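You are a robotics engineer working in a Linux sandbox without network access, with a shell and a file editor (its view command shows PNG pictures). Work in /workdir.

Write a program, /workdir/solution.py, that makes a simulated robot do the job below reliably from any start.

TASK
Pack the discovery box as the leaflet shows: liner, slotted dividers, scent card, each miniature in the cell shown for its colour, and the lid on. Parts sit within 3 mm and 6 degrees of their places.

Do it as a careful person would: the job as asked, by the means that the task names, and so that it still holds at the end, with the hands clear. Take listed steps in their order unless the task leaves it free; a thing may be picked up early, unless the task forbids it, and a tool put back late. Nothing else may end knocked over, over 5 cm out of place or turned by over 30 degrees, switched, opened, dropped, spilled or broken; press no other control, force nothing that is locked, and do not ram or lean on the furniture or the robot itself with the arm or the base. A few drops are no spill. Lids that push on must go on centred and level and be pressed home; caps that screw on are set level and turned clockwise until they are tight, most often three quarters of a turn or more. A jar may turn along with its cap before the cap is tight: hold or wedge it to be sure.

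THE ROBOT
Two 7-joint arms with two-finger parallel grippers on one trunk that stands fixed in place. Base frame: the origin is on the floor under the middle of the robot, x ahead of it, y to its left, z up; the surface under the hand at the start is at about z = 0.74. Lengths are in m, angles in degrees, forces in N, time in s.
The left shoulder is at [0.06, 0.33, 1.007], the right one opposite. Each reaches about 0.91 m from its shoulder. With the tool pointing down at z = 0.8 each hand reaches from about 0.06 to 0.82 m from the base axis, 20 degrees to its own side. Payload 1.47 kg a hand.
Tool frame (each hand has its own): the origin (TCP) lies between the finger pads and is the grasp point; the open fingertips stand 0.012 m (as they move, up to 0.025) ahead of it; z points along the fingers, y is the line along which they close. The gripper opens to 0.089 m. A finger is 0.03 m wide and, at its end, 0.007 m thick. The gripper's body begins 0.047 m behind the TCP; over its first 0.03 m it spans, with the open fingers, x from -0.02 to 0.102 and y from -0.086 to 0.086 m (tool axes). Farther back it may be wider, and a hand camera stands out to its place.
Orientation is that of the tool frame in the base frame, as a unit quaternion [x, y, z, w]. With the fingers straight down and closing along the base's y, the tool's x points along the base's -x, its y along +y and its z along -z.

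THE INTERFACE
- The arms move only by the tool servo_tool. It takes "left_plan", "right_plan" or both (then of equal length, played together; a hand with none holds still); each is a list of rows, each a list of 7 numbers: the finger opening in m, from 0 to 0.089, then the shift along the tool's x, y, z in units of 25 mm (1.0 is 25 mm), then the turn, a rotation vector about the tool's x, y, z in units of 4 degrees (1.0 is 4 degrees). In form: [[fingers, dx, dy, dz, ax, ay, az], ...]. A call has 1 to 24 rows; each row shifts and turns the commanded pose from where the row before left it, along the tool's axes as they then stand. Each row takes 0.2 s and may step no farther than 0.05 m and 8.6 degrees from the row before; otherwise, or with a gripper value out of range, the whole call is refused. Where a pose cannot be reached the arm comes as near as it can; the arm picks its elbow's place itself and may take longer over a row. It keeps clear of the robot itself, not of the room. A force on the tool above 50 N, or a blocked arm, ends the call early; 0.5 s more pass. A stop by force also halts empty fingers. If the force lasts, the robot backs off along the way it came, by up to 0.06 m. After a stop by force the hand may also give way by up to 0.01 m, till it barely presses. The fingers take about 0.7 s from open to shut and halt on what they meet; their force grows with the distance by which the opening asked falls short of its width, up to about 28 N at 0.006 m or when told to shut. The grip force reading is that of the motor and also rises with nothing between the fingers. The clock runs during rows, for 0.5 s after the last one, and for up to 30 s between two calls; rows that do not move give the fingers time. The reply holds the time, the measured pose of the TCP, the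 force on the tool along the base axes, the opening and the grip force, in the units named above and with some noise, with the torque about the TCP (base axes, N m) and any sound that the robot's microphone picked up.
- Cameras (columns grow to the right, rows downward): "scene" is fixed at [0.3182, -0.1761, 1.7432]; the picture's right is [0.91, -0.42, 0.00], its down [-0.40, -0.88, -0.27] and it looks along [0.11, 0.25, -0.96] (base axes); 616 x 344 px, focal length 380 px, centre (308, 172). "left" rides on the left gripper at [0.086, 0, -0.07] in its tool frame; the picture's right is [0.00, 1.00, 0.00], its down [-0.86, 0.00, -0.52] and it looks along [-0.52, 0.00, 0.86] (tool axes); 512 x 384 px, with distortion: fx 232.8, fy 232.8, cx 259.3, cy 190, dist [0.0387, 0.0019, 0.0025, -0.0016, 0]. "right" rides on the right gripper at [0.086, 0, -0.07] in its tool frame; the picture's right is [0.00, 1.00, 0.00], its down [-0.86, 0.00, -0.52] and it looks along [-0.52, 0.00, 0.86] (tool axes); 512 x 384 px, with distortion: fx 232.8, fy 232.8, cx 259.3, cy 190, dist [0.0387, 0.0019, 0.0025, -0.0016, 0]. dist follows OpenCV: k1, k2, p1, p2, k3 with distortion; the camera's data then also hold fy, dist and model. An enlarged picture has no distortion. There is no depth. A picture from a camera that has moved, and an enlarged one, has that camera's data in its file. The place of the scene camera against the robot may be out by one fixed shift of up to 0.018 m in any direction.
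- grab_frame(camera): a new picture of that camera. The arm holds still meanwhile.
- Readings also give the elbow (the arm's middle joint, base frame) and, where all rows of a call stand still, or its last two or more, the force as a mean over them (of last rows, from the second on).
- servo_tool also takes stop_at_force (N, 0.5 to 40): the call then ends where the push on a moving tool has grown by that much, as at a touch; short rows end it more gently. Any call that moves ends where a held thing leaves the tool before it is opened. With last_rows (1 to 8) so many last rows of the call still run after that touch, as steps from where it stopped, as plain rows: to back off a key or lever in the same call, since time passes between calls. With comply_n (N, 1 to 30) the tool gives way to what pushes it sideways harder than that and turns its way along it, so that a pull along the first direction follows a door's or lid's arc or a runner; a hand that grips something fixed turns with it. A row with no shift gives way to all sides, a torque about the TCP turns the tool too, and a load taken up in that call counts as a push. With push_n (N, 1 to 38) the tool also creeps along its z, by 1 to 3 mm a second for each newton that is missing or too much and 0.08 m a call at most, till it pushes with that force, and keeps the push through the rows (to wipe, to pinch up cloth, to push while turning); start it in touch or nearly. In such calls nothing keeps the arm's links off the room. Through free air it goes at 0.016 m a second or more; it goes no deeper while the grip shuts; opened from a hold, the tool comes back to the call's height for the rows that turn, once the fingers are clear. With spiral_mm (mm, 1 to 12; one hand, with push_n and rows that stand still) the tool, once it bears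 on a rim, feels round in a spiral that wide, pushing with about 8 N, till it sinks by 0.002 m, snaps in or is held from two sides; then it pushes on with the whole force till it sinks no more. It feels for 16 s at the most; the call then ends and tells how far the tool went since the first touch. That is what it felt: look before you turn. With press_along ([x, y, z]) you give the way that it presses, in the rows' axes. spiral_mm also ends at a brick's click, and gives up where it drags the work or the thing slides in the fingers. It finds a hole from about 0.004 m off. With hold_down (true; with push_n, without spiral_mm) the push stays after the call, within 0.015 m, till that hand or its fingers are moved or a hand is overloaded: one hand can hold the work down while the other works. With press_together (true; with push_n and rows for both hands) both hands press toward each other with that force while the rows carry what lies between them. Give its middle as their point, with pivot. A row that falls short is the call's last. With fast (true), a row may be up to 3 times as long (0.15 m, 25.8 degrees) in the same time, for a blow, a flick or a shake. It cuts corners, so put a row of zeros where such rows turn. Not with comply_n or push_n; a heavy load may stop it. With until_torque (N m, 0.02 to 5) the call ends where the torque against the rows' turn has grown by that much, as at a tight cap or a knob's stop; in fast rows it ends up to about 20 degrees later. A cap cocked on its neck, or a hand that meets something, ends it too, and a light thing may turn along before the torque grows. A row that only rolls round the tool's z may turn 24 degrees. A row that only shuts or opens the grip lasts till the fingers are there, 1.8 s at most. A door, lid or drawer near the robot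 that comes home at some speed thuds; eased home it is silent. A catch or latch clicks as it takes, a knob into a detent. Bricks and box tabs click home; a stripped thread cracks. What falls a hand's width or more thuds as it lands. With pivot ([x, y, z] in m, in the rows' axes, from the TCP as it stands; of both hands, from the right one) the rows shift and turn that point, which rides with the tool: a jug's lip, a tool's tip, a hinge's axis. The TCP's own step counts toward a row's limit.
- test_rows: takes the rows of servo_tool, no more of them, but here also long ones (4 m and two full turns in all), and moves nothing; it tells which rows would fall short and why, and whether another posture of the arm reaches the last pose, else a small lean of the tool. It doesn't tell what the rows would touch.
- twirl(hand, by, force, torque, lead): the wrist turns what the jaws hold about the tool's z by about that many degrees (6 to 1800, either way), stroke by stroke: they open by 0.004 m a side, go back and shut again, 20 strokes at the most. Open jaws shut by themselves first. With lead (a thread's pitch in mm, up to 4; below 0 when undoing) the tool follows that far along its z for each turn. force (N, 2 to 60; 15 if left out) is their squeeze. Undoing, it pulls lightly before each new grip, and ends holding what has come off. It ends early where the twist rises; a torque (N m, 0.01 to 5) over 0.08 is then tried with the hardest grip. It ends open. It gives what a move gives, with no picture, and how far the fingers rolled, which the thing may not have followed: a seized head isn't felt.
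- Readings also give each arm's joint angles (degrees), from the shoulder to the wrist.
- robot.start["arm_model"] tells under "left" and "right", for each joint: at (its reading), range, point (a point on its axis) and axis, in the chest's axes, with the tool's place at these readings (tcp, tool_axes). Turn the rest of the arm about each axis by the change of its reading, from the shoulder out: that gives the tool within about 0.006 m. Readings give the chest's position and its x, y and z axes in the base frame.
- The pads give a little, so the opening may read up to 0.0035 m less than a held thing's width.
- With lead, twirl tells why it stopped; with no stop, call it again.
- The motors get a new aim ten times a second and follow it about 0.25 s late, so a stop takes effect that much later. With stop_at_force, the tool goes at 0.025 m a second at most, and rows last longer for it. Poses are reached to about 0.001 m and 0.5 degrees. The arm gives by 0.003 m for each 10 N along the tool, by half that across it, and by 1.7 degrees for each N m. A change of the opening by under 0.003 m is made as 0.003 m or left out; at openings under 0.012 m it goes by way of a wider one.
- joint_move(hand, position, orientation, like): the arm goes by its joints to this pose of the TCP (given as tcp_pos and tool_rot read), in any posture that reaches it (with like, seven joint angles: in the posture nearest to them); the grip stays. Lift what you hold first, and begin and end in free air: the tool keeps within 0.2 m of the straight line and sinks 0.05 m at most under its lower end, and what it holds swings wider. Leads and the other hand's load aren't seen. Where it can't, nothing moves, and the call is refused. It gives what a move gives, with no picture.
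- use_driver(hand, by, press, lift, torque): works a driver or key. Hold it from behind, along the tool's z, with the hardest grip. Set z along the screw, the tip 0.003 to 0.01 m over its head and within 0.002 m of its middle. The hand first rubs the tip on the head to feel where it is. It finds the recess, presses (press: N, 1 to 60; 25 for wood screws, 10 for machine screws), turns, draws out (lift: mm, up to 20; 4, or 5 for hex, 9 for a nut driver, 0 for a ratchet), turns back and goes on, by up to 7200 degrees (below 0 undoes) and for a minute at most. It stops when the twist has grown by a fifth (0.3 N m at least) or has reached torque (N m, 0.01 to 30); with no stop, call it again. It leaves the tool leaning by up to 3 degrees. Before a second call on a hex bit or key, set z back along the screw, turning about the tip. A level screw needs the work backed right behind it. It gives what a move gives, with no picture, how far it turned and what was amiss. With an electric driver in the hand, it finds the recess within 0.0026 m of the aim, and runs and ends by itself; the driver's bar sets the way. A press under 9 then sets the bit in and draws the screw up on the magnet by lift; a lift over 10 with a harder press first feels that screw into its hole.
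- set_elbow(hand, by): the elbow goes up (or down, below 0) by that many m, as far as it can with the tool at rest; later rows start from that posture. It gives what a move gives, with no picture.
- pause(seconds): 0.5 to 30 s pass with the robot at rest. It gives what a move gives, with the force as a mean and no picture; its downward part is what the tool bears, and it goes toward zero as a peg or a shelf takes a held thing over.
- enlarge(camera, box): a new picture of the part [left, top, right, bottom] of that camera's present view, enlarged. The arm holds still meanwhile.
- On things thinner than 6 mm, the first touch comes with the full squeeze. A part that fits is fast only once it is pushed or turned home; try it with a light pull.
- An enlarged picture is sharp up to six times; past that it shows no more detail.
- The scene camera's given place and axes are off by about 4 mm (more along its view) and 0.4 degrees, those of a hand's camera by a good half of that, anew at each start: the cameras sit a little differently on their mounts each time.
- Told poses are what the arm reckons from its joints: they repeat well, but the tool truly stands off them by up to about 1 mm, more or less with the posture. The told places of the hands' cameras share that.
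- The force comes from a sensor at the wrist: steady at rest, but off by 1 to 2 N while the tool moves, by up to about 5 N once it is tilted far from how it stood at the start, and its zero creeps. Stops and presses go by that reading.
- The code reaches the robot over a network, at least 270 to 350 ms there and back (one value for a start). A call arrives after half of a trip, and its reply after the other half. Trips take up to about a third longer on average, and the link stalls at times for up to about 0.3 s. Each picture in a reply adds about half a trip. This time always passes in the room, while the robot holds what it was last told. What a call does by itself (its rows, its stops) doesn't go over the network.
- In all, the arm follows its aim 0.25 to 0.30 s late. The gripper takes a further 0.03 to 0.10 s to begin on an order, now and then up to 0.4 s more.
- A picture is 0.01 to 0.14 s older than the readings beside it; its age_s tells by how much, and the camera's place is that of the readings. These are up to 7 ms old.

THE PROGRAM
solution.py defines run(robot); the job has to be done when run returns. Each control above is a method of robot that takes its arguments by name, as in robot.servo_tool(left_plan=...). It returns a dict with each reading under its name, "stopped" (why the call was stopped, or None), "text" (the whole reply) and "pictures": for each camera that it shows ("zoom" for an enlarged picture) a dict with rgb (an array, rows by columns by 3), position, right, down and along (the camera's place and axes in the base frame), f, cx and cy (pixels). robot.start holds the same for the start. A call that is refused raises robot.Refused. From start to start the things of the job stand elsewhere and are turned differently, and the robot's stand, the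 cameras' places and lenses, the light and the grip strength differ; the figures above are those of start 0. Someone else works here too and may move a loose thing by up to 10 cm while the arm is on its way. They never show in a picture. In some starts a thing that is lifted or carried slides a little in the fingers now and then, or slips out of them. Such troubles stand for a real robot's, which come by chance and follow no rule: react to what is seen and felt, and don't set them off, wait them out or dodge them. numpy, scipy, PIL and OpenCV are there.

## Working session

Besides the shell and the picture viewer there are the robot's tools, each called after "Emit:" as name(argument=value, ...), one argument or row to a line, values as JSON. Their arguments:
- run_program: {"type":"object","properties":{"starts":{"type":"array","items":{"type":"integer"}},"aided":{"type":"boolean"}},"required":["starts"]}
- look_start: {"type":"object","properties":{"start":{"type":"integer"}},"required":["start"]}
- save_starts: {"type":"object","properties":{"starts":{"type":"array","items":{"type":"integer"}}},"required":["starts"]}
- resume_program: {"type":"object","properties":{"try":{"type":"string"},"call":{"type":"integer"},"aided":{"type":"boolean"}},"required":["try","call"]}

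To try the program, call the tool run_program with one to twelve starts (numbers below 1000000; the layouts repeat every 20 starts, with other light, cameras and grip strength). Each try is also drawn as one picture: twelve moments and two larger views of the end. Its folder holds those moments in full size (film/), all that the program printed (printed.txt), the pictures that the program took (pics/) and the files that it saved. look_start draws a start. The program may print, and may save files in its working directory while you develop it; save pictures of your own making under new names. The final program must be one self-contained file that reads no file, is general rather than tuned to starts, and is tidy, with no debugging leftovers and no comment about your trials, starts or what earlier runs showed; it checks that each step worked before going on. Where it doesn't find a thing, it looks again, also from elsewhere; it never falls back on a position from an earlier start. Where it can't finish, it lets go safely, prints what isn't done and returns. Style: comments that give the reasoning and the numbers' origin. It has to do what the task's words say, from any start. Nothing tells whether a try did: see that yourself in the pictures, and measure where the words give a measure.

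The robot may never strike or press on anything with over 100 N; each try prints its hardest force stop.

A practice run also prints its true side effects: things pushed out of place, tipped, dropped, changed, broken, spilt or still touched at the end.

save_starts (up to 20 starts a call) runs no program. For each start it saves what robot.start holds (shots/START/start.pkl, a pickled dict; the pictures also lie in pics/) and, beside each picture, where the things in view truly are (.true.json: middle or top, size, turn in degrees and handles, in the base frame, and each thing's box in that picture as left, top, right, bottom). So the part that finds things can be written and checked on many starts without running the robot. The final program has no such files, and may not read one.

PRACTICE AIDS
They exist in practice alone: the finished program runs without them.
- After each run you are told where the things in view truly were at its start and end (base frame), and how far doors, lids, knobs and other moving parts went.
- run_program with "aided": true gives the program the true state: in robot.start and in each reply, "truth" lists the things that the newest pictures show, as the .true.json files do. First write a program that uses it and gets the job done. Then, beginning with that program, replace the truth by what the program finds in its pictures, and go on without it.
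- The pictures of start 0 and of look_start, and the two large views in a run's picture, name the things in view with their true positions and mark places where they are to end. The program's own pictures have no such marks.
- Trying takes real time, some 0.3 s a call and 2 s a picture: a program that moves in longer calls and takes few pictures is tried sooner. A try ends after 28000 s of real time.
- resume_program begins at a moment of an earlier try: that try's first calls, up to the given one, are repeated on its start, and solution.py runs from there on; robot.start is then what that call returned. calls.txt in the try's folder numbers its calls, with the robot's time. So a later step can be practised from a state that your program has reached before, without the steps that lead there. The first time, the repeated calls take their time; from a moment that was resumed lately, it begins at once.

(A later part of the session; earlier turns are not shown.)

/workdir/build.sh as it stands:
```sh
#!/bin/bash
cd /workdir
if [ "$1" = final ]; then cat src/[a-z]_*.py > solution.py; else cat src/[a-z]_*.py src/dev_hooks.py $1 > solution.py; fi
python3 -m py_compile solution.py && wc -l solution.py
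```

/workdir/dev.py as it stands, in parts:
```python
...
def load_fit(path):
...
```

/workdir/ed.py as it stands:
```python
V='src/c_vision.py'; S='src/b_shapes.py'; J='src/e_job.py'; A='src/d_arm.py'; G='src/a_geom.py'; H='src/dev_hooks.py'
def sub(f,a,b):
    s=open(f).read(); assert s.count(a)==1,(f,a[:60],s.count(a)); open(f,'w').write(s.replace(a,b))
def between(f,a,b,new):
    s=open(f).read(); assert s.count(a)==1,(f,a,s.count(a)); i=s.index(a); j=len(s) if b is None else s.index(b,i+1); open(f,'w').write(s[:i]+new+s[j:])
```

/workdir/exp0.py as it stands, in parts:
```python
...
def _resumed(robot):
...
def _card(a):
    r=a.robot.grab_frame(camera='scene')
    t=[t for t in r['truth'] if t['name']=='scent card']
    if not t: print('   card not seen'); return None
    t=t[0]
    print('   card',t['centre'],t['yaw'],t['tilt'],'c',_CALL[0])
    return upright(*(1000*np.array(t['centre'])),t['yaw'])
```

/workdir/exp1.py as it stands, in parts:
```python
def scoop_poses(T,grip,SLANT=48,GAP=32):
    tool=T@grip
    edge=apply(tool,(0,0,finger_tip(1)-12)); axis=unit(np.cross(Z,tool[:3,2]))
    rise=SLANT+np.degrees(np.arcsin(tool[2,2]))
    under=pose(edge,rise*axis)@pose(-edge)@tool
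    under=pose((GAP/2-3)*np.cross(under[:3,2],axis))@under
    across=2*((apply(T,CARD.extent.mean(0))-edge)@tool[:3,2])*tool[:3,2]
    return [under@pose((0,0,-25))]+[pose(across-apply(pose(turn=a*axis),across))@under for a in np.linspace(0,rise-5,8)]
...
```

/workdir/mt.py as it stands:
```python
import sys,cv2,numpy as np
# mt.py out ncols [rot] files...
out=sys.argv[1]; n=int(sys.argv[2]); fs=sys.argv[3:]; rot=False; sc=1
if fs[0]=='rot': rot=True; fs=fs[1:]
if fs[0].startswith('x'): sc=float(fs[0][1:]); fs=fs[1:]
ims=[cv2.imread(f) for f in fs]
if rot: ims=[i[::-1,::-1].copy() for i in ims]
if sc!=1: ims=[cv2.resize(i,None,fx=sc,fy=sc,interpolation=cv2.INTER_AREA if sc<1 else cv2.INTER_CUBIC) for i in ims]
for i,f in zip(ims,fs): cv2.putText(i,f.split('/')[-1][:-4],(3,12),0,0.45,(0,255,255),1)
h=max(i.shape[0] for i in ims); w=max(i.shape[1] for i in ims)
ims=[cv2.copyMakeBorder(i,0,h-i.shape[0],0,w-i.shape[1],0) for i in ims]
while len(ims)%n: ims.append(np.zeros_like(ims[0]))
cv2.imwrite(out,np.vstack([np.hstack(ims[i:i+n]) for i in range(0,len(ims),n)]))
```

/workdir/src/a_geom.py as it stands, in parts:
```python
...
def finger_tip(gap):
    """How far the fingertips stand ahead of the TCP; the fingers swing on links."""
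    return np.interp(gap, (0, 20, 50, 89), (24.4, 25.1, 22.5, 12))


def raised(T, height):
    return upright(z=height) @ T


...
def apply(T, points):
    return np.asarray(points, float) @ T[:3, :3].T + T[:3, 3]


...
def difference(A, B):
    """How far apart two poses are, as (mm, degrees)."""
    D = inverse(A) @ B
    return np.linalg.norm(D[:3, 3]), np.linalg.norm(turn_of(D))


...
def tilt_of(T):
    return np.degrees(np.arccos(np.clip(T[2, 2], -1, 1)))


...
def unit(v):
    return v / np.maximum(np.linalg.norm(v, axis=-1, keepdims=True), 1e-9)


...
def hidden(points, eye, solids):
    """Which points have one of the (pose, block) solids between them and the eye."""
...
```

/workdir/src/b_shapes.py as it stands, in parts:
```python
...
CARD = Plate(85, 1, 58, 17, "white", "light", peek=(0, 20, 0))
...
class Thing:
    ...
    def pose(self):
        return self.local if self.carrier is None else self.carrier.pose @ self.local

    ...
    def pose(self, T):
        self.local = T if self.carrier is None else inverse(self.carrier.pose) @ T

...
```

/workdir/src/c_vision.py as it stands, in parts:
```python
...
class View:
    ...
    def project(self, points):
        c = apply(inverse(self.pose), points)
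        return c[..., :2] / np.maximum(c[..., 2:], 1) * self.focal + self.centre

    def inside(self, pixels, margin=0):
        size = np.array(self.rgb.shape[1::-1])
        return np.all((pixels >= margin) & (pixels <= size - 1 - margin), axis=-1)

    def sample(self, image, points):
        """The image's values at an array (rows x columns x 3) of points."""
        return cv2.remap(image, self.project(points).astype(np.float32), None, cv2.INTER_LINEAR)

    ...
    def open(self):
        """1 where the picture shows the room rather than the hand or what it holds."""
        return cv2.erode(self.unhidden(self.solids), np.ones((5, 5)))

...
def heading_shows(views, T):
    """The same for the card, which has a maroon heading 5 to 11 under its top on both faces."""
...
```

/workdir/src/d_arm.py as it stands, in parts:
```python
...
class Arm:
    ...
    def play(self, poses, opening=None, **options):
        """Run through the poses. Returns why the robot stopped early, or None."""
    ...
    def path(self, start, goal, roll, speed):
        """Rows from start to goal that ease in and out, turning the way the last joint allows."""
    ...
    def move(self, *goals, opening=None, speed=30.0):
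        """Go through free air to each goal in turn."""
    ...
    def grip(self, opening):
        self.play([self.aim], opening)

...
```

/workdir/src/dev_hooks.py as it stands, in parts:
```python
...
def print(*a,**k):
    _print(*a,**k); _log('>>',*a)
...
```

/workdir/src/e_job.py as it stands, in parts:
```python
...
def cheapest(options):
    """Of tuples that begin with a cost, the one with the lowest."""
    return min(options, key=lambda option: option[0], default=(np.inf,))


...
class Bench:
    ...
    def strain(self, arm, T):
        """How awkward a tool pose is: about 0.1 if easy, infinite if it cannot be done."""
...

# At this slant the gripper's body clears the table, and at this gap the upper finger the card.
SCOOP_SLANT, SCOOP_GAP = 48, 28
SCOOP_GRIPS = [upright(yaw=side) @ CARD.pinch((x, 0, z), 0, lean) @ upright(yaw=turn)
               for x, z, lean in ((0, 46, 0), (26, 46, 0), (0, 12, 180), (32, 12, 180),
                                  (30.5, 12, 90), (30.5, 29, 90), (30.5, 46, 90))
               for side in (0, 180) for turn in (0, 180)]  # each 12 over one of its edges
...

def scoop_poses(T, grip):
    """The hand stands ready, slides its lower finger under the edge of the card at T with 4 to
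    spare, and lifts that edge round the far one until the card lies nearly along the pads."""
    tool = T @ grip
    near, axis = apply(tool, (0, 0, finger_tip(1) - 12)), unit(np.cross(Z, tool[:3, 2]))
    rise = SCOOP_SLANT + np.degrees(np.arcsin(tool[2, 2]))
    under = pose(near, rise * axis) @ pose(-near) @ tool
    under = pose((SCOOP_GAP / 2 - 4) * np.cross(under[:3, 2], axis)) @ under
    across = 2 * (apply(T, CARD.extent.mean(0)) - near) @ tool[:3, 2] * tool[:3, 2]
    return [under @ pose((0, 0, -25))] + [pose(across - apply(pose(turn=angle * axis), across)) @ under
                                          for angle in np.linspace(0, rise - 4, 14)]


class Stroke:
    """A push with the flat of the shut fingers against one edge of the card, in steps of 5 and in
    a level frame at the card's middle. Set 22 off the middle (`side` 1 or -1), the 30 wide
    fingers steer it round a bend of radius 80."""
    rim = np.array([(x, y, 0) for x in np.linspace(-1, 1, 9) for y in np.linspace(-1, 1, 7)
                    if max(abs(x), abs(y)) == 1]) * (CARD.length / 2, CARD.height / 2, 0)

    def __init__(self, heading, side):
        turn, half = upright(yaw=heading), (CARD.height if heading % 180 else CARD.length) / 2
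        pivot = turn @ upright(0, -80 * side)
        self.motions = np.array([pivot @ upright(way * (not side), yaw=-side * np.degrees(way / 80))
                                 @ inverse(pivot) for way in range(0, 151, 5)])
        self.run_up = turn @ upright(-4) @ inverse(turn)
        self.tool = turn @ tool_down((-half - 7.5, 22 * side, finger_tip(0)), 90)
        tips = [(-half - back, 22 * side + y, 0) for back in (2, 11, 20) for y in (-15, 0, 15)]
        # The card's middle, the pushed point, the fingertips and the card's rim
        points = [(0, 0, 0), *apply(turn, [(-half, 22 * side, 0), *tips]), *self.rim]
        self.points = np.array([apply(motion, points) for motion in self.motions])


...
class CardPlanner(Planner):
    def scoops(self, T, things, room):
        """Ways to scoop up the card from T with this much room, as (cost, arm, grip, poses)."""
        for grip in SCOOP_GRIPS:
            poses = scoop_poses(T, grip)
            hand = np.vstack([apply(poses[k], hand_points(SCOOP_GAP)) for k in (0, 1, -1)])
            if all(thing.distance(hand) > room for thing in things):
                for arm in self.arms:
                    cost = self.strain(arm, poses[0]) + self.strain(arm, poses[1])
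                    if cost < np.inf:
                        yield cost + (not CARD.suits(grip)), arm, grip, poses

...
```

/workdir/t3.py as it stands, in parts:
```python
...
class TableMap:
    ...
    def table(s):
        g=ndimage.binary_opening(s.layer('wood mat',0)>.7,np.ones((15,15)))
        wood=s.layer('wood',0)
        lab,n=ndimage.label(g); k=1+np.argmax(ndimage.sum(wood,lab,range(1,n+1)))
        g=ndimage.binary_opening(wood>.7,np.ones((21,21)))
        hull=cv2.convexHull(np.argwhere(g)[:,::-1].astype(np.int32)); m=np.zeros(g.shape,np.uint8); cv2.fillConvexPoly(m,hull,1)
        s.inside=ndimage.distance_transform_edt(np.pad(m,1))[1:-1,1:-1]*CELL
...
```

```bash
cd /workdir && cat te.py; cat dev.py | head -50; python3 mt.py v/a.png 1 runs/041_start809/fits/035_Plate.jpg runs/041_start802/fits/031_Plate.jpg runs/041_start806/fits/033_Plate.jpg; awk '/DROP/{f=1} f' runs/041_start806/log.txt | cut -c1-210 | grep -v "spot \|SOUND" | sed -n 25,60p | grep -v joint_move
```

```text
from dev import *
bad=0;n=0;worst=[]
for f in sorted(glob.glob('runs/*/fits/*_Leaflet.pkl')):
    d=pickle.load(open(f,'rb')); w=d['views'][0]; T=w['told']
    v=View(dict(rgb=cv2.imdecode(w['rgb'],1),f=w['focal'][0],fy=w['focal'][1],cx=w['centre'][0],cy=w['centre'][1],position=T[:3,3]/1000,right=T[:3,0],down=T[:3,1],along=T[:3,2]))
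    for sh in [(0,0),(7,5),(-7,-5)]:
        c=colours_drawn(v,d['guess']@upright(*sh)@Leaflet.plan); n+=1
        if c!=SCENTS: bad+=1; print(f,sh,c)
print(n,bad)
import json,glob,sys,os,pickle,time
_src=''.join(open(f).read() for f in sorted(glob.glob('src/[a-z]_*.py')))
exec(compile(_src,'solution','exec'))
def load_pic(png):
    d=json.load(open(png[:-4]+'.json')); d['rgb']=cv2.imread(png)[:,:,::-1].copy(); return d
def truth_of(layout):
    return json.load(open(f'shots/{layout}/pics/000_scene.true.json'))['things']
def hand_solids(pic,gap=88.8):
    # tool pose from the told camera pose
    axes=np.column_stack([pic[k] for k in ('right','down','along')]); C=np.eye(4); C[:3,:3]=axes; C[:3,3]=1000*np.array(pic['position'])
    M=np.eye(4); M[:3,:3]=Rotation.from_matrix(np.array([[0,1,0],[-.857,0,-.515],[-.515,0,.857]]).T).as_matrix(); M[:3,3]=(86,0,-70)
    class A: pass
    a=A(); a.gap=gap; a.pose=C@inverse(M); return Arm.solids(a)
def survey_views(layout):
    fs=sorted(f for f in glob.glob(f'sv/{layout}/*.png') if '/000_' not in f)
    return [View(p,solids=hand_solids(p)) for p in map(load_pic,fs)]
def overlay(view,shape,T,im=None):
    if im is None: im=view.rgb[:,:,::-1].copy()
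    e=Edges(view,shape,T,1.5)
    if e.count:
        sc=max(0.5,2*e.pixel)
        off,found=e.nearest(sc)
        for u,o,f in zip(view.project(e.points),off,found):
            cv2.circle(im,tuple((u*16).astype(int).tolist()),12,(0,255,0) if f and abs(o)<0.6*sc else (255,0,255),-1,cv2.LINE_AA,4)
    return im
def fmt(T): return f'[{T[0,3]:.1f} {T[1,3]:.1f} {T[2,3]:.1f} yaw {yaw_of(T):.1f} tilt {min(tilt_of(T),180-tilt_of(T)):.1f}]'
def fmt6(D): return np.round(np.r_[D[:3,3],turn_of(D)],2).tolist()
def grid(ims,n,out='v/a.png',scale=1):
    h=max(i.shape[0] for i in ims); w=max(i.shape[1] for i in ims)
    ims=[cv2.copyMakeBorder(i,0,h-i.shape[0],0,w-i.shape[1],0) for i in ims]
    while len(ims)%n: ims.append(np.zeros_like(ims[0]))
    im=np.vstack([np.hstack(ims[i:i+n]) for i in range(0,len(ims),n)])
    cv2.imwrite(out,im if scale==1 else cv2.resize(im,None,fx=scale,fy=scale,interpolation=cv2.INTER_AREA))
def load_fit(path):
    d=pickle.load(open(path,'rb')); vs=[]
    for w in d['views']:
        T=w['told']; pic=dict(rgb=cv2.imdecode(w['rgb'],1),f=w['focal'][0],fy=w['focal'][1],cx=w['centre'][0],cy=w['centre'][1],position=T[:3,3]/1000,right=T[:3,0],down=T[:3,1],along=T[:3,2])
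        v=View(pic,solids=w['solids'],wood=w.get('wood',180*WOOD)); v.pose=w['pose'].copy(); vs.append(v)
    a=d['attrs']; nm=d['shape']
    if nm=='Plate': sh=CARD if a['length']==85 else BLACK_DIVIDER if a['colour']=='black' else YELLOW_DIVIDER
    elif nm=='Miniature': sh=Miniature(a['colour'])
    elif nm=='Rack': 
        b=Bench(type('R',(),dict(start=pickle.load(open('shots/0/start.pkl','rb'))))); sh=b.rack.shape
        for t in b.plates[:5-a['n']]: t.carrier=None
    else: sh=globals()[nm]()
    d['views']=vs; d['shape']=sh
    return d
def load_views(ws):
    vs=[]
    for w in ws:
examine_fallen scent card   c242
   loose038 Plate m=0.00 n=0 [542.2 85.0 746.9 yaw 90.6 tilt 0.3] d=[0.0, -0.0, 0.0, 0.0, -0.0, 0.0] merit 0.12 mid [542.  85. 776.] slots 0.00
   heading 0.00
   TRUE [([0.533, 0.19, 0.784], -88.0, 24)]
   plan left span 1 tool [544.8 111.9 815.6 yaw 90.5 tilt 2.0] effort 1.0 place None 0s
pick left scent card  c251 j=[3, 30, 4, 104, -96, 31, 118] [739.4 308.2 885.2 yaw -150.1 tilt 55.0]
   feel l 836>816 short=0.0 err=[0.6, -0.4, -0.7] dF=[-0.1, -0.1, -0.4] dQ=[0.0, -0.02, -0.0] gap=9.9 c254
>> Trouble: the fingers missed the scent card.
locate_fallen scent card  c257
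examine_fallen scent card   c257
   loose039 Plate m=0.67 n=65 [545.4 82.5 744.6 yaw 90.4 tilt 7.4] d=[0.0, 0.0, 0.0, 0.0, 0.0, -0.0] merit 0.63 mid [542.  81. 773.] slots 0.00
   heading -1.22
   TRUE [([0.533, 0.19, 0.784], -88.0, 24)]
examine_fallen scent card   c270
   loose040 Plate m=0.49 n=176 [881.1 -62.3 766.2 yaw 178.3 tilt 71.5] d=[0.0, 0.0, 0.0, -0.0, -0.0, -0.0] merit 0.50 mid [854. -61. 775.] slots 0.00
   heading 0.15
   TRUE [([0.533, 0.19, 0.784], -88.0, 24)]
examine_fallen scent card   c278
   loose041 Plate m=0.53 n=184 [784.1 268.1 815.9 yaw -85.4 tilt 69.8] d=[0.0, 0.0, 0.0, -0.0, -0.0, 0.0] merit 0.41 mid [781. 295. 826.] slots 0.00
   heading -0.03
   TRUE [([0.533, 0.19, 0.784], -88.0, 24)]
examine_fallen scent card   c288
   loose042 Plate m=0.53 n=31 [516.7 354.2 742.7 yaw -81.3 tilt 4.6] d=[0.0, -0.0, 0.0, 0.0, 0.0, -0.0] merit 0.44 mid [519. 355. 772.] slots 0.00
   heading -0.20
   TRUE [([0.533, 0.19, 0.784], -88.0, 24)]
overview c295
examine_fallen scent card   c310
   TRUE [([0.533, 0.19, 0.784], -88.0, 24)]
examine_fallen scent card   c315
   loose043 Plate m=0.44 n=29 [720.7 304.8 736.8 yaw -3.7 tilt 18.4] d=[-0.0, 0.0, -0.0, -0.0, -0.0, -0.0] merit 0.22 mid [721. 314. 764.] slots 0.00
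   heading 0.00
   TRUE [([0.533, 0.19, 0.784], -88.0, 24)]
examine_fallen scent card   c324
```

View /workdir/v/a.png

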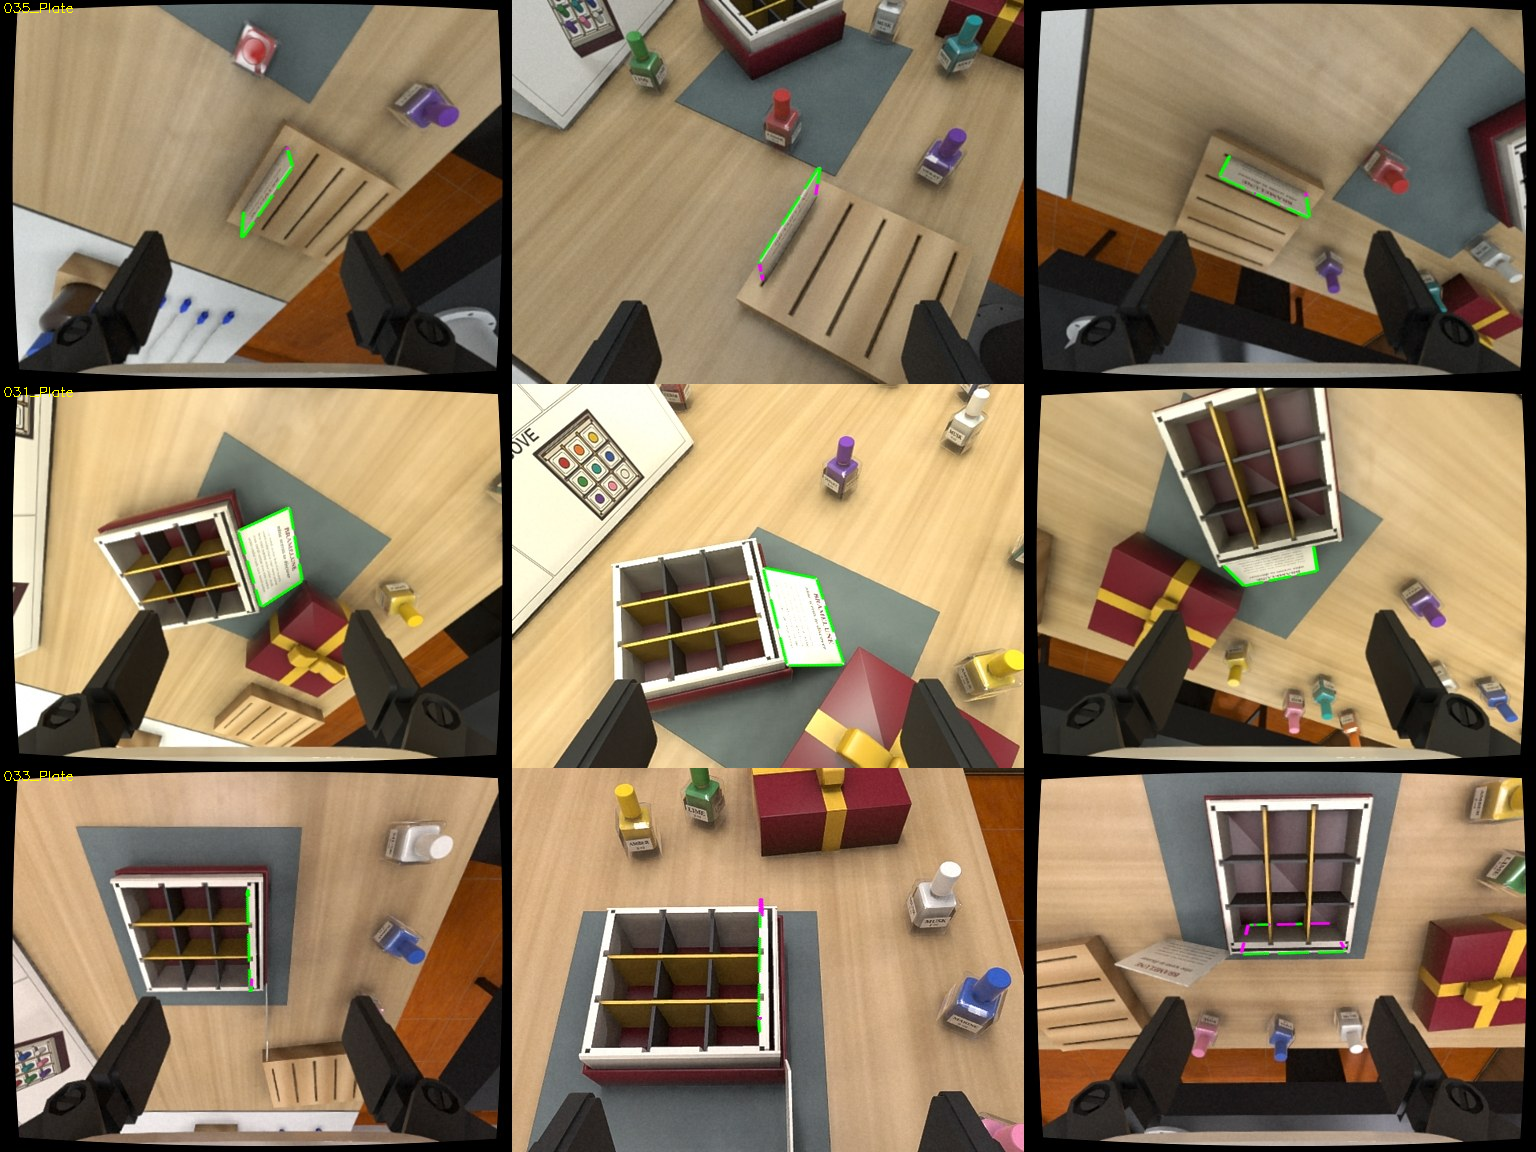

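```bash
cd /workdir && cat > tf.py <<'E'
from dev import *
import re
def new(views,T):
    total=0
    for view,half in itertools.product(views,(-1,1)):
        lines=apply(T,[[(x,0,29+half*z) for x in range(-24,25,2)] for z in range(16,28)])
        green=view.sample(view.image,lines)[...,1].mean(1)
        shown=view.inside(view.project(lines[4]),2)&~hidden(lines[4],view.eye,view.solids)
        facing=abs(unit(view.eye-T[:3,3])@T[:3,1])
        k=2+green[2:8].argmin()
        ink=1-green[k]/max(min(green[:k].max(),green[k:].max()),1)
        total+=half*facing**2*shown.mean()*(min(ink/0.08,2)-1)
    return total
for f in sorted(glob.glob('runs/0[2-4]*/log.txt')):
    L=open(f).read().split('\n'); card=False
    for i,l in enumerate(L):
        if l.startswith('examine_fallen'): card='scent card' in l
        m=re.match(r'\s+loose(\d+) Plate m=([\d.]+).*merit ([\d.]+)',l)
        if m and card and float(m[2])>0.8 and float(m[3])>0.72:
            p=f[:-7]+f'fits/{m[1]}_Plate.pkl'
            if not os.path.exists(p): continue
            d=load_fit(p); T=d['result']
            tr=[t['tilt'] for t in d['truth'] or [] if 'scent card' in t['name']]
            print(f[5:-8],m[1],f'tilt {tilt_of(T):.0f} true {tr} old {heading_shows(d["views"],T):.2f} new {new(d["views"],T):.2f}')
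E
python3 tf.py
```

```text
023_start310 040 tilt 90 true [90] old -2.66 new -2.08
023_start310 041 tilt 89 true [90] old -2.51 new -1.74
023_start313 050 tilt 57 true [57] old 2.16 new 0.69
023_start313 051 tilt 57 true [57] old 2.84 new 0.70
023_start313 052 tilt 57 true [57] old 2.23 new 0.78
023_start313 053 tilt 57 true [57] old 2.42 new 0.77
023_start313 054 tilt 57 true [57] old 2.59 new 0.67
023_start313 055 tilt 57 true [57] old 2.19 new 0.73
023_start313 056 tilt 57 true [57] old 2.35 new 0.73
023_start313 057 tilt 56 true [57] old 2.29 new 0.77
023_start314 052 tilt 16 true [16] old 0.12 new 0.16
023_start314 053 tilt 17 true [16] old 0.20 new 0.44
023_start319 135 tilt 23 true [22] old 1.23 new 0.75
023_start319 136 tilt 23 true [22] old 1.41 new 0.98
023_start319 137 tilt 23 true [22] old 1.40 new 0.97
023_start319 139 tilt 23 true [22] old 1.10 new 0.93
025_start418 042 tilt 90 true [90] old -2.74 new -0.86
025_start418 043 tilt 91 true [90] old 2.15 new 0.66
031_start715 033 tilt 92 true [] old 4.49 new 2.88
031_start715 034 tilt 88 true [] old -4.08 new -2.72
041_start800 035 tilt 90 true [90] old 3.39 new 2.08
041_start802 031 tilt 55 true [124] old -1.50 new -1.16
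041_start802 032 tilt 57 true [123] old -1.76 new -1.66
041_start802 033 tilt 57 true [123] old -1.82 new -1.90
041_start802 034 tilt 57 true [123] old -1.85 new -1.52
041_start802 035 tilt 57 true [123] old -1.84 new -1.77
041_start802 036 tilt 57 true [123] old -1.93 new -1.51
041_start802 037 tilt 57 true [123] old -1.97 new -1.59
041_start803 035 tilt 92 true [92] old 2.65 new 1.63
041_start803 036 tilt 88 true [92] old -1.63 new -1.84
041_start804 035 tilt 90 true [90] old -3.17 new -2.87
041_start805 045 tilt 89 true [91] old -2.70 new -1.82
041_start805 046 tilt 89 true [91] old -2.34 new -1.81
041_start805 049 tilt 92 true [92] old 2.96 new 1.28
041_start805 057 tilt 90 true [90] old 3.51 new 1.87
041_start805 059 tilt 90 true [90] old 3.31 new 1.84
041_start808 033 tilt 58 true [122] old -2.58 new -1.59
041_start808 034 tilt 58 true [122] old -2.34 new -1.55
041_start808 035 tilt 59 true [121] old -3.05 new -2.00
041_start808 036 tilt 90 true [90] old 1.89 new 3.33
041_start809 035 tilt 0 true [0] old -0.56 new 0.08
041_start813 035 tilt 89 true [90] old 2.49 new 2.65
041_start813 036 tilt 92 true [90] old 2.04 new 2.53
041_start813 045 tilt 91 true [92] old 3.54 new 2.41
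041_start813 048 tilt 89 true [92] old -3.54 new -2.56
041_start813 062 tilt 26 true [155] old 0.22 new -0.44
041_start813 063 tilt 26 true [155] old -0.19 new -0.50
041_start819 033 tilt 3 true [2] old -0.38 new 0.13
```

```bash
cd /workdir && cat > tg.py <<'E'
from dev import *
import re
R=[]
def inks(views,T):
    for view,half in itertools.product(views,(-1,1)):
        lines=apply(T,[[(x,0,29+half*z) for x in range(-24,25,2)] for z in range(16,28)])
        green=view.sample(view.image,lines)[...,1].mean(1)
        shown=view.inside(view.project(lines[4]),2)&~hidden(lines[4],view.eye,view.solids)
        facing=abs(unit(view.eye-T[:3,3])@T[:3,1])
        k=2+green[2:8].argmin()
        if shown.mean()>.7: yield half,facing,1-green[k]/max(min(green[:k].max(),green[k:].max()),1)
for f in sorted(glob.glob('runs/0[2-4]*/log.txt')):
    L=open(f).read().split('\n'); card=False
    for i,l in enumerate(L):
        if l.startswith('examine_fallen'): card='scent card' in l
        m=re.match(r'\s+loose(\d+) Plate m=([\d.]+).*merit ([\d.]+)',l)
        if m and card and float(m[2])>0.8 and float(m[3])>0.72:
            p=f[:-7]+f'fits/{m[1]}_Plate.pkl'
            if not os.path.exists(p): continue
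            d=load_fit(p); T=d['result']; r=list(inks(d['views'],T))
            s=np.sign(sum(h*fa**2*(min(i/0.08,2)-1) for h,fa,i in r))
            R+=[(h*s,fa,i) for h,fa,i in r]
R=np.array(R)
for lo,hi in ((0,.2),(.2,.35),(.35,.5),(.5,.7),(.7,1)):
    for s in (1,-1):
        x=R[(R[:,0]==s)&(R[:,1]>lo)&(R[:,1]<=hi),2]
        print(lo,s,len(x),np.percentile(x,(0,10,50,90,100)).round(2) if len(x) else '')
E
python3 tg.py
```

```text
0 1 9 [-0.06 -0.05 -0.02  0.    0.01]
0 -1 3 [0. 0. 0. 0. 0.]
0.2 1 7 [0.02 0.05 0.1  0.18 0.19]
0.2 -1 5 [0.   0.   0.01 0.03 0.03]
0.35 1 22 [0.12 0.14 0.2  0.29 0.3 ]
0.35 -1 20 [0.02 0.03 0.04 0.07 0.09]
0.5 1 22 [0.2  0.21 0.25 0.3  0.31]
0.5 -1 22 [0.02 0.04 0.08 0.12 0.14]
0.7 1 84 [0.07 0.16 0.25 0.29 0.3 ]
0.7 -1 83 [0.01 0.04 0.09 0.13 0.15]
```

```bash
cd /workdir && ls runs/041_start805 runs/041_start805/film; sed -n 463,471p runs/041_start805/calls.txt | cut -c1-400; cat exp0.py; grep -n "class Plate" -A75 src/b_shapes.py
```

```text
runs/041_start805:
calls.txt
film
film.png
fits
log.txt
pics
printed.txt
solution.py
state225.pkl

runs/041_start805/film:
00_0s.png
01_68s.png
02_107s.png
03_188s.png
04_311s.png
05_441s.png
06_684s.png
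07_897s.png
08_1108s.png
09_1366s.png
10_1598s.png
11_1917s.png
463 1404.8 s servo_tool
464 1406.2 s servo_tool
465 1410.0 s servo_tool
466 1413.5 s servo_tool
467 1417.0 s servo_tool
468 1418.3 s servo_tool
469 1420.5 s servo_tool
470 1426.2 s servo_tool
471 1427.3 s servo_tool

# ======================= experiment scaffolding
def _resumed(robot):
    import base64,zlib
    old=pickle.loads(zlib.decompress(base64.b64decode(_START)))
    for s in ('left','right'): old['pictures'][s]['rgb']=np.full((384,512,3),(180,153,115),np.uint8)
    now=robot.start
    spy=_Spy(robot); spy.start=old
    P=Packer(spy)
    for a in P.arms: a.reading=now; a.aim=a.pose
    return P,spy
def _where(arm,name='scent card'):
    r=arm.robot.grab_frame(camera='scene')
    print('TRUE',[(t['centre'],t['yaw'],t['tilt']) for t in r['truth'] if t['name']==name])
_START='eJzVV31UFNcVB2QRqTGKHI9fUbQmJQaW2Q+WXWLy1hDzPCLEgESLrsuwzH7YZXfdnY2AYkgNKjkTk+poNDWWBo2xSehJrB6x6qwaQ4IfQbQ1npaIklApVrFJ7NFG7Zt5M7uzy+efzfwBb9/9vXfv+937m3enOnbLLxOjhKeKTWGG+2i3x0OVsnlMLE2V0+ziUzFRUbSjjMpKJpREgpOy0mba4jF73L6s5CWEUpOpT0UWFUFoU5NVSkKv0phElNvtNHvdtAAjCJVg5rH4D6EScRa3iyYttNnq9looDA6hgnt5V/j7M1odLhvlNdtIjxCjXq/H8zYv6fNI26IQ8exyt8NFJ5Mum5PiT6DVKDNSk9NUOqUB/dPxP1SqDKWWn+On9Cqlhh9r1coM0R/lLHGvxLFoDHwgmgwDfzgNoTaYErwOmz2cIm1GBjp8GqFUCwPEgkobAoaxJOcoTSQJ4wZhSdqsb5qwtQ+esCGCKEKcjmBKn6nUoag0mQJhOkKJEq9Sq4VQNWrepicwb1pVyKmMLIMB06DVGwS+eDpMCRY75aOTEVcO2uF2icVCqMTzi2VDZEpAslwIZokqSBGhxqdMFZeqQySKcyIVfFQmFtU1qmYWRokPM1Je06yJTYHgK9VjXeUX7kPQuK9l9av72yC4lRudtaleQTEPhdU2hi8oyW29tfdHCHrwlsG9gyaKSexd68LiILTXgGJ+Jqv9QcEPR2iBheDAn7c1Xf31bGZ0pByQrXE7/7zNjOklCsGTcU4AOwgQnVb+gYGJokvj0kvCUsjdt2KTcWGBhn9ggGwRo5EpBXNU/5+zl8atfwKCv9752/SWb4sh+P6rjz74XeFvEaVhksHwtuQlgYm6Dsi1FGz8Lnf5OMTtU8M/zzGdpphR4cIJJ6Z3CrhgCsb2oaRBaR0pV9ag6NGRSpNlYUwvscmKMLG35HAeCiX6n5ESkiexvqxanDHOP42eMygPE3BmAmSdVEIyFWJmG5ftnBT/dgzkLhfVrN/ctg0lIqnj8PmidYjZcC1i/ETd1e7J2WmQkwagZ/KH8UggKMkhSfJYAS7xz80U4UFyBPPM4CaR3PVNrYSjKCbe47DQfi/yxV9UCp+FclHCMD4YMDPO5S/zVChRjr2UsszvpB2k10tWsMxIs5dCiffRXr+FZjezjEJAssxwVymGbGZzomrY7OgSdj2bz6bkROcMq2HtBKMopSs8FL8kxqpnazdg6zAmehabl5c37wF6hD85UTRbUps9/v2MM0/mnfsN13501A7Nuz1cetuMuFe2RBtZZGYUQjpYe7pdzXuza+W+ZqHVq5Ia4JXK60Bx8g3VyrQ2TiJCWB1b6l7pGmDxdGd55e7Ui9yiJR9z13d2cgVbp230r+jgsGvS6XbZBlh9YzXIWHboHFgsnOAKKH7p+Snjlnfh1dFWFhqravE7I8ZSjn75jLh0YywV6BeFixG5sVFmHyr7XZVXYEPSKr905vBM9R/GO9WPHV+35yL4I0ttsJhauKaczNrZxbfA0PhLy57cfVVXBDBrPYBUFxIz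92q4IfG35hG97VlHt7iogFvw+luuxLXtYGj8Segf995qzS1ZwIm7Ca7tL0Jj2QQ5ex6toFmRPVtA5NLK/5KQsaUOX1+HVWCPKZ/9ff+rq1vqgVAr08wAF08pEEkILx5FmbuUcrJMnJcsdZBoEMzUllfiZrSlT/IzsfxLe8iJmvq988WqhlaQ3Oo2Dz/bCJrVn36sdP17iIlib8eZt82nIhKVPbRE4Zrolg7O6QTJDTVREnrTqZfnclUmscJ+AomqwzeZ38+MIL1lZoxD6bLX8DmLIen+ru4J3TVTDr5wvc+ru/D4G0tTbqMr48uGpMorcymUOnT/UNILPUC1492M4kB4UQdM4vvZaKqWzfaNjZew1rpBsYsCEtY4EBZF6eGvyuC103DwBf6MEPxlCj+aGnHtDGzmTFXc3JdPbUKN39etG856noTgXI/b8axNj1fXH5jz++bAWtS78K3IlOchaEXt4b3vDmDzBalFOX4hddbO6wE0U1v3i/yF5JDMoV4z0P2vu9locFq4XivQIWPJckfwag3eicEB1yM/Y2fc6wcPNY2B4B+6yoff3Ho4goLm+yfLlt79CHJf7Gj33743HXI3hEbAj80dxbNrM3OaIOha4d84bWsB5OpOPY5ahRGYoa6kRMXh6HqEy/lsz813PoHgxNTXRsR8HS2uXrtq3s8Nx9DqpXc/vHTt6WC3gFfnSvzOi7j+0RnjfE5HKW4gavFDMcNQLyh24urmRXvWHUfsHFqWAVbfgOATfA6KGSF0gPLmQ+IDgnw+WFd60DOOUpoNNSnzZFECKUppNsQv5bcX8Trbh1uyaz8gzTyOWrIjnvqLCU+hlqxYrM9QSwYFNSF9jceVF2zJ7Pv/v5VlPxqpKW5gTfVj/sN/17z54K0ZkGt/puiGZeprEJzh3zQ/nMDmxl81MmtSkPnyoqc/0FWOhuDLY0d2j9nRjs2XxHLkzpNjjXm79kLQkrfr/WMLm4dkbnv0uYT35hPo60EIMR+CT9P5Cs1Cx2vqV05ALifu5h0vnKO/CcHu8TO3E0dHRbwytotfhlyH75/7bHV3UOlTT5w/QY7F5jbxeKDz8z8ZFo8ugaD93rQHyrldOMBra795tKFTjYSDP4IgdxKJLv/ILLz6G2GsQ7jLu8C3XzwCQZZcToXzt5njbrOQM4ofnqFCtbfIdGRvxWzwjq/tkX1LVae1PzRpxUuU/UIv5QS7fNEJFfYREFKO6HrQgPx+v/J/XT+LZQ=='
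def _card(a):
    r=a.robot.grab_frame(camera='scene')
    t=[t for t in r['truth'] if t['name']=='scent card']
    if not t: print('   card not seen'); return None
    t=t[0]
    print('   card',t['centre'],t['yaw'],t['tilt'],'c',_CALL[0])
    return upright(*(1000*np.array(t['centre'])),t['yaw'])
177:class Plate(Shape):
178-    """A divider or the card, standing on edge along x. A divider is `slotted` from above (1) or
179-    from below (-1). The fingers reach `depth` down it; their pads begin 5 from the tips."""
180-    guesses, least_upright = (0,), 0.0
181-
182-    def __init__(self, length, width, height, depth, colour, channel, slotted=0, peek=(0, 0, 0)):
183-        self.length, self.width, self.height, self.depth = length, width, height, depth
184-        self.colour, self.channel, self.slotted, self.peek = colour, channel, slotted, peek
185-        self.extent = block((-length / 2, length / 2), (-width / 2, width / 2), (0, height))
186-        self.solids = [self.extent + [[0.3], [-0.3]]]
187-        self.colours = ["charcoal" if colour == "black" else colour]
188-        self.upside_down = pose((0, 0, height), (180, 0, 0))
189-        self.loose = 28 if slotted else 0  # then a divider is 12 into its grooves
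190-
191-    @cached_property
192-    def marks(self):
193-        """Its colour all over its face, and another one 4 beyond its edges."""
194-        def grid(margin):
195-            x, z = np.meshgrid(np.linspace(-1, 1, 13) * (self.length / 2 + margin),
196-                               np.linspace(-margin, self.height + margin, 5))
197-            return np.dstack([x, 0 * x, z])
198-        rim = np.vstack([grid(4)[[0, -1]].reshape(-1, 3), grid(4)[:, [0, -1]].reshape(-1, 3)])
199-        return [(1, *self.colours, grid(-2.5).reshape(-1, 3)), (-0.7, *self.colours, rim)]
200-
201-    def outline(self, eye):
202-        low, high = self.extent
203-        middle = (low + high) / 2
204-        edges = []
205-        for axis in range(3):
206-            i, j = [k for k in range(3) if k != axis]
207-            for si, sj in itertools.product((0, 1), repeat=2):
208-                start = middle.copy()
209-                start[i], start[j] = self.extent[si, i], self.extent[sj, j]
210-                outward, end = np.sign(start - middle), start.copy()
211-                facing = ((eye - start) * outward > 0).sum()
212-                if axis != 1 and facing == 1:
213-                    start[axis], end[axis] = low[axis] + 1.5, high[axis] - 1.5
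214-                    edges += edge(start, end, -outward, self.channel, step=1.5)
215-                elif axis == 1 and facing and abs(eye[1]) < 15:
216-                    # Seen edge-on, only these short edges tell where it ends, so they count often.
217-                    start[1], end[1] = -0.1, 0.1
218-                    look = (self.channel, 1) if facing == 1 else ("any", 0)
219-                    edges += 12 * edge(start, end, -outward, *look)
220-        return [e for e in edges if abs(abs(e[0]) - Liner.pitch / 2) > 3.5]
221-
222-    def grips(self, lean):
223-        return [self.pinch((0, 0, self.height - self.depth), yaw) for yaw in (0, 180)]
224-
225-    def top_grips(self):
226-        """Shallower ones along its upper edge, for where there is less room."""
227-        return [self.pinch((x, 0, self.height - 12), yaw) for x in (0, -20, 20) for yaw in (0, 180)]
228-
229-    def fallen_grips(self):
230-        """By its faces from all round; a divider, which is stiff, also across its long edges near
231-        one end, with the camera on that side so that it sees the rest."""
232-        grips = self.grips(0) + self.top_grips()
233-        end, top = self.length / 2 - 10, self.height - 9
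234-        places = [(end, top, 45), (end, top, 70), (end, self.height / 2, 90), (end, 9, 110),
235-                  (end, 9, 135), (end, 9, 160), (20, 10, 180), (0, 10, 180)]
236-        for (x, z, lean), side, turn in itertools.product(places, (0, 180), (0, 180)):
237-            grips.append(upright(yaw=side) @ self.pinch((x, 0, z), 0, lean) @ upright(yaw=turn))
238-        for x, side, face, tilt, lean in itertools.product(
239-                (38, 22) if self.slotted else (), (0, 180), (-90, 90), (-20, 0, 20), (-25, 0, 25)):
240-            over = pose((x, 0, self.height / 2), (face + tilt, 0, 0))
241-            grips.append(upright(yaw=side) @ over @ tool_down((0, 0, 2), 180, lean)
242-                         @ pose((0, 0, -finger_tip(self.height))))
243-        return grips
244-
245-    def span(self, grip):
246-        return self.width if abs(grip[1, 1]) > 0.7 else self.height
247-
248-    def beyond(self, grip):
249-        """Across its edges, the fingers feel on down to what it lies on."""
250-        return 0 if self.span(grip) == self.width else 4 + self.height / 2 * abs(grip[1, 1])
251-
252-    def suits(self, grip):
```

```bash
cd /workdir && python3 - <<'E'
from ed import *
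between(V,'def heading_shows',None,'''def heading_shows(views, T):
    """The same for the card, which has a heading 5 to 11 under its top on both faces. Seen square
    on, that line is 25 to 30 % darker than the paper beside it, the small print at most 15 %."""
    total = 0
    for view, half in itertools.product(views, (-1, 1)):
        heights = CARD.height / 2 + half * np.arange(16, 28)
        lines = apply(T, [[(x, 0, z) for x in range(-24, 25, 2)] for z in heights])
        green = view.sample(view.image, lines)[..., 1].mean(1)
        darkest = 2 + green[2:8].argmin()
        ink = 1 - green[darkest] / max(min(green[:darkest].max(), green[darkest:].max()), 1)
        shown = view.inside(view.project(lines[4]), 2) & ~hidden(lines[4], view.eye, view.solids)
        facing = abs(unit(view.eye - T[:3, 3]) @ T[:3, 1])
        total += half * facing * shown.mean() * (min(ink, 0.3) - 0.2 * facing)
    return total
''')
E
python3 tf.py | awk '{ if (($(NF-2)>0)!=($NF>0) || $(NF-2)*$(NF-2)<0.004) print }'
python3 - <<'E'
from dev import *
d=load_fit('runs/041_start805/fits/058_Plate.pkl')
open('exp1.py','w').write('T0=np.array(%s)\n'%d['result'].round(5).tolist()+'''
def run(robot):
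    P,spy=_resumed(robot); a=P.right; l=P.left; a.opening=SCOOP_GAP
    _,k,ps=cheapest((sum(difference(ps[1],a.pose)),k,ps) for k,g in enumerate(SCOOP_GRIPS) for ps in [scoop_poses(T0,g)])
    print(k,_,SCOOP_GRIPS[k].round(2),a.pose.round(2)); a.aim=ps[1]
    def snap():
        a.robot.enlarge(camera='right',box=[170,190,350,325]); _card(a)
    snap()
    for part in (ps[2:6],ps[6:10],ps[10:]):
        a.play(part); snap()
    a.grip(0); print(a.gap); snap()
    a.move(raised(a.aim,20)); print(a.gap); snap()
''')
E
cat exp0.py exp1.py > exp.py; ./build.sh exp.py
```

```text
023_start314 052 tilt 16 true [16] old 0.04 new 0.16
041_start809 035 tilt 0 true [0] old 0.02 new 0.08
041_start819 033 tilt 3 true [2] old 0.03 new 0.13
2571 solution.py
```

Emit:
resume_program(
  try="041_start805",
  call=466,
  aided=true,
)

```text
start 805: the program ran to its end; ended at 1428 s after 17 calls; force stops 0; side effects: none; picture: runs/042_start805/film.png
truly, at the start (base frame, m): discovery box middle [0.58, 0.019, 0.757], turned 0.0 degrees; grooved liner middle [0.629, 0.227, 0.761], turned 48.0 degrees; black divider middle [0.364, 0.312, 0.77], turned -99.0 degrees; yellow divider middle [0.424, 0.302, 0.77], turned -99.0 degrees; black divider middle [0.394, 0.307, 0.77], turned -99.0 degrees; yellow divider middle [0.453, 0.298, 0.77], turned -99.0 degrees; scent card middle [0.483, 0.293, 0.773], turned -99.0 degrees; red miniature middle [0.643, -0.112, 0.768], turned 61.0 degrees; orange miniature middle [0.575, -0.302, 0.768], turned 151.0 degrees; yellow miniature middle [0.374, 0.0, 0.768], turned 83.0 degrees; green miniature middle [0.708, 0.087, 0.768], turned -135.0 degrees; teal miniature middle [0.509, -0.202, 0.768], turned 170.0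 degrees; blue miniature middle [0.567, -0.359, 0.768], turned 44.0 degrees; purple miniature middle [0.503, 0.146, 0.77], turned -46.0 degrees; pink miniature middle [0.388, -0.062, 0.768], turned 5.0 degrees; white miniature middle [0.484, -0.03, 0.77], turned 8.0 degrees
truly, at the end (base frame, m): discovery box middle [0.58, 0.019, 0.757], turned 0.0 degrees; grooved liner middle [0.58, 0.019, 0.766], turned 0.0 degrees; black divider middle [0.58, 0.033, 0.764], turned 180.0 degrees; yellow divider middle [0.596, 0.016, 0.764], turned 90.0 degrees; black divider middle [0.579, 0.0, 0.764], turned 0.0 degrees; yellow divider middle [0.563, 0.017, 0.764], turned 90.0 degrees; scent card middle [0.318, 0.12, 0.741], turned 22.0 degrees; red miniature middle [0.643, -0.112, 0.768], turned 61.0 degrees; orange miniature middle [0.575, -0.302, 0.768], turned 151.0 degrees; yellow miniature middle [0.374, 0.0, 0.768], turned 83.0 degrees; green miniature middle [0.708, 0.087, 0.768], turned -135.0 degrees; teal miniature middle [0.509, -0.202, 0.768], turned 170.0 degrees; blue miniature middle [0.567, -0.359, 0.768], turned 44.0 degrees; purple miniature middle [0.573, 0.287, 0.768], turned -30.0 degrees; pink miniature middle [0.388, -0.062, 0.768], turned 5.0 degrees; white miniature middle [0.484, -0.03, 0.77], turned 8.0 degrees
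4 1.0656025804686804 [[-1.    0.    0.   26.  ]
 [ 0.    1.    0.    0.  ]
 [-0.    0.   -1.   70.44]
 [ 0.    0.    0.    1.  ]] [[ 9.500e-01  2.300e-01  2.000e-01  2.806e+02]
 [ 3.100e-01 -7.100e-01 -6.400e-01  1.504e+02]
 [-0.000e+00  6.700e-01 -7.400e-01  7.579e+02]
 [ 0.000e+00  0.000e+00  0.000e+00  1.000e+00]]
   card [0.314, 0.129, 0.741] 18.0 90 c 2
   card [0.316, 0.127, 0.744] 18.0 82 c 5
   card [0.318, 0.12, 0.741] 22.0 90 c 8
   card [0.318, 0.12, 0.741] 22.0 90 c 11
0.0
   card [0.318, 0.12, 0.741] 22.0 90 c 14
0.0
   card [0.318, 0.12, 0.741] 22.0 90 c 17
```

```bash
cd /workdir && ls runs/042_start805/pics | tail -24 | tr '\n' ' '; python3 mt.py v/a.png 3 $(ls runs/042_start805/pics/*zoom*.png | tail -6)
```

```text
525_zoom.json 525_zoom.png 526_scene.json 526_scene.png 528_zoom.json 528_zoom.png 529_scene.json 529_scene.png 531_zoom.json 531_zoom.png 532_scene.json 532_scene.png 534_zoom.json 534_zoom.png 535_scene.json 535_scene.png 537_zoom.json 537_zoom.png 538_scene.json 538_scene.png 540_zoom.json 540_zoom.png 541_scene.json 541_scene.png 
```

View /workdir/v/a.png

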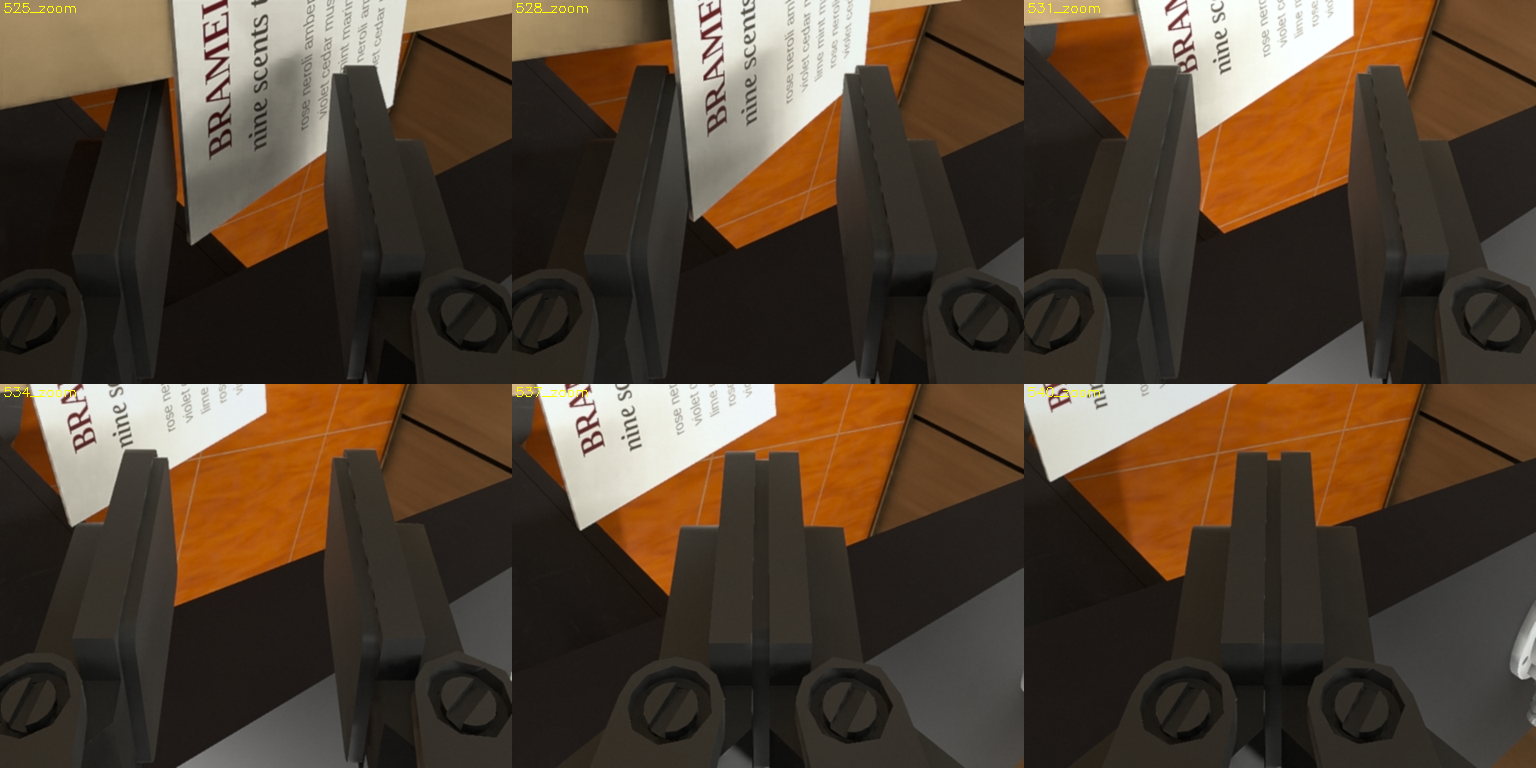

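```bash
cd /workdir && python3 - <<'E'
from ed import *
between(J,'def scoop_poses','class Stroke','''def scoop_poses(T, grip):
    """The hand stands ready, slides its lower finger under the edge of the card at T with 4 to
    spare, and lifts that edge round the far one until the card lies nearly along the pads. The
    edge would slide down a steep pad, so the hand flattens as far as its body clears the table."""
    tool = T @ grip
    near, axis = apply(tool, (0, 0, finger_tip(1) - 12)), unit(np.cross(Z, tool[:3, 2]))
    across = 2 * (apply(T, CARD.extent.mean(0)) - near) @ tool[:3, 2] * tool[:3, 2]
    rises = np.degrees(np.arcsin(tool[2, 2])) + np.linspace(48, 33, 14)
    poses = []
    for rise, lift in zip(rises, np.linspace(0, rises[-1] - 4, 14)):
        under = pose(near, rise * axis) @ pose(-near) @ tool
        aside = (SCOOP_GAP / 2 - 4) * np.cross(under[:3, 2], axis)
        poses.append(pose(aside + across - apply(pose(turn=lift * axis), across)) @ under)
    return [poses[0] @ pose((0, 0, -25)), *poses]


''')
sub(J,'''# At this slant the gripper's body clears the table, and at this gap the upper finger the card.
SCOOP_SLANT, SCOOP_GAP = 48, 28
''','''SCOOP_GAP = 28  # then the upper finger clears the card
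''')
sub(J,"for k in (0, 1, -1)])","for k in (0, 1, 7, -1)])")
sub(J,"cost = self.strain(arm, poses[0]) + self.strain(arm, poses[1])","cost = self.strain(arm, poses[0]) + self.strain(arm, poses[-1])")
E
./build.sh exp.py
```

```text
2573 solution.py
```

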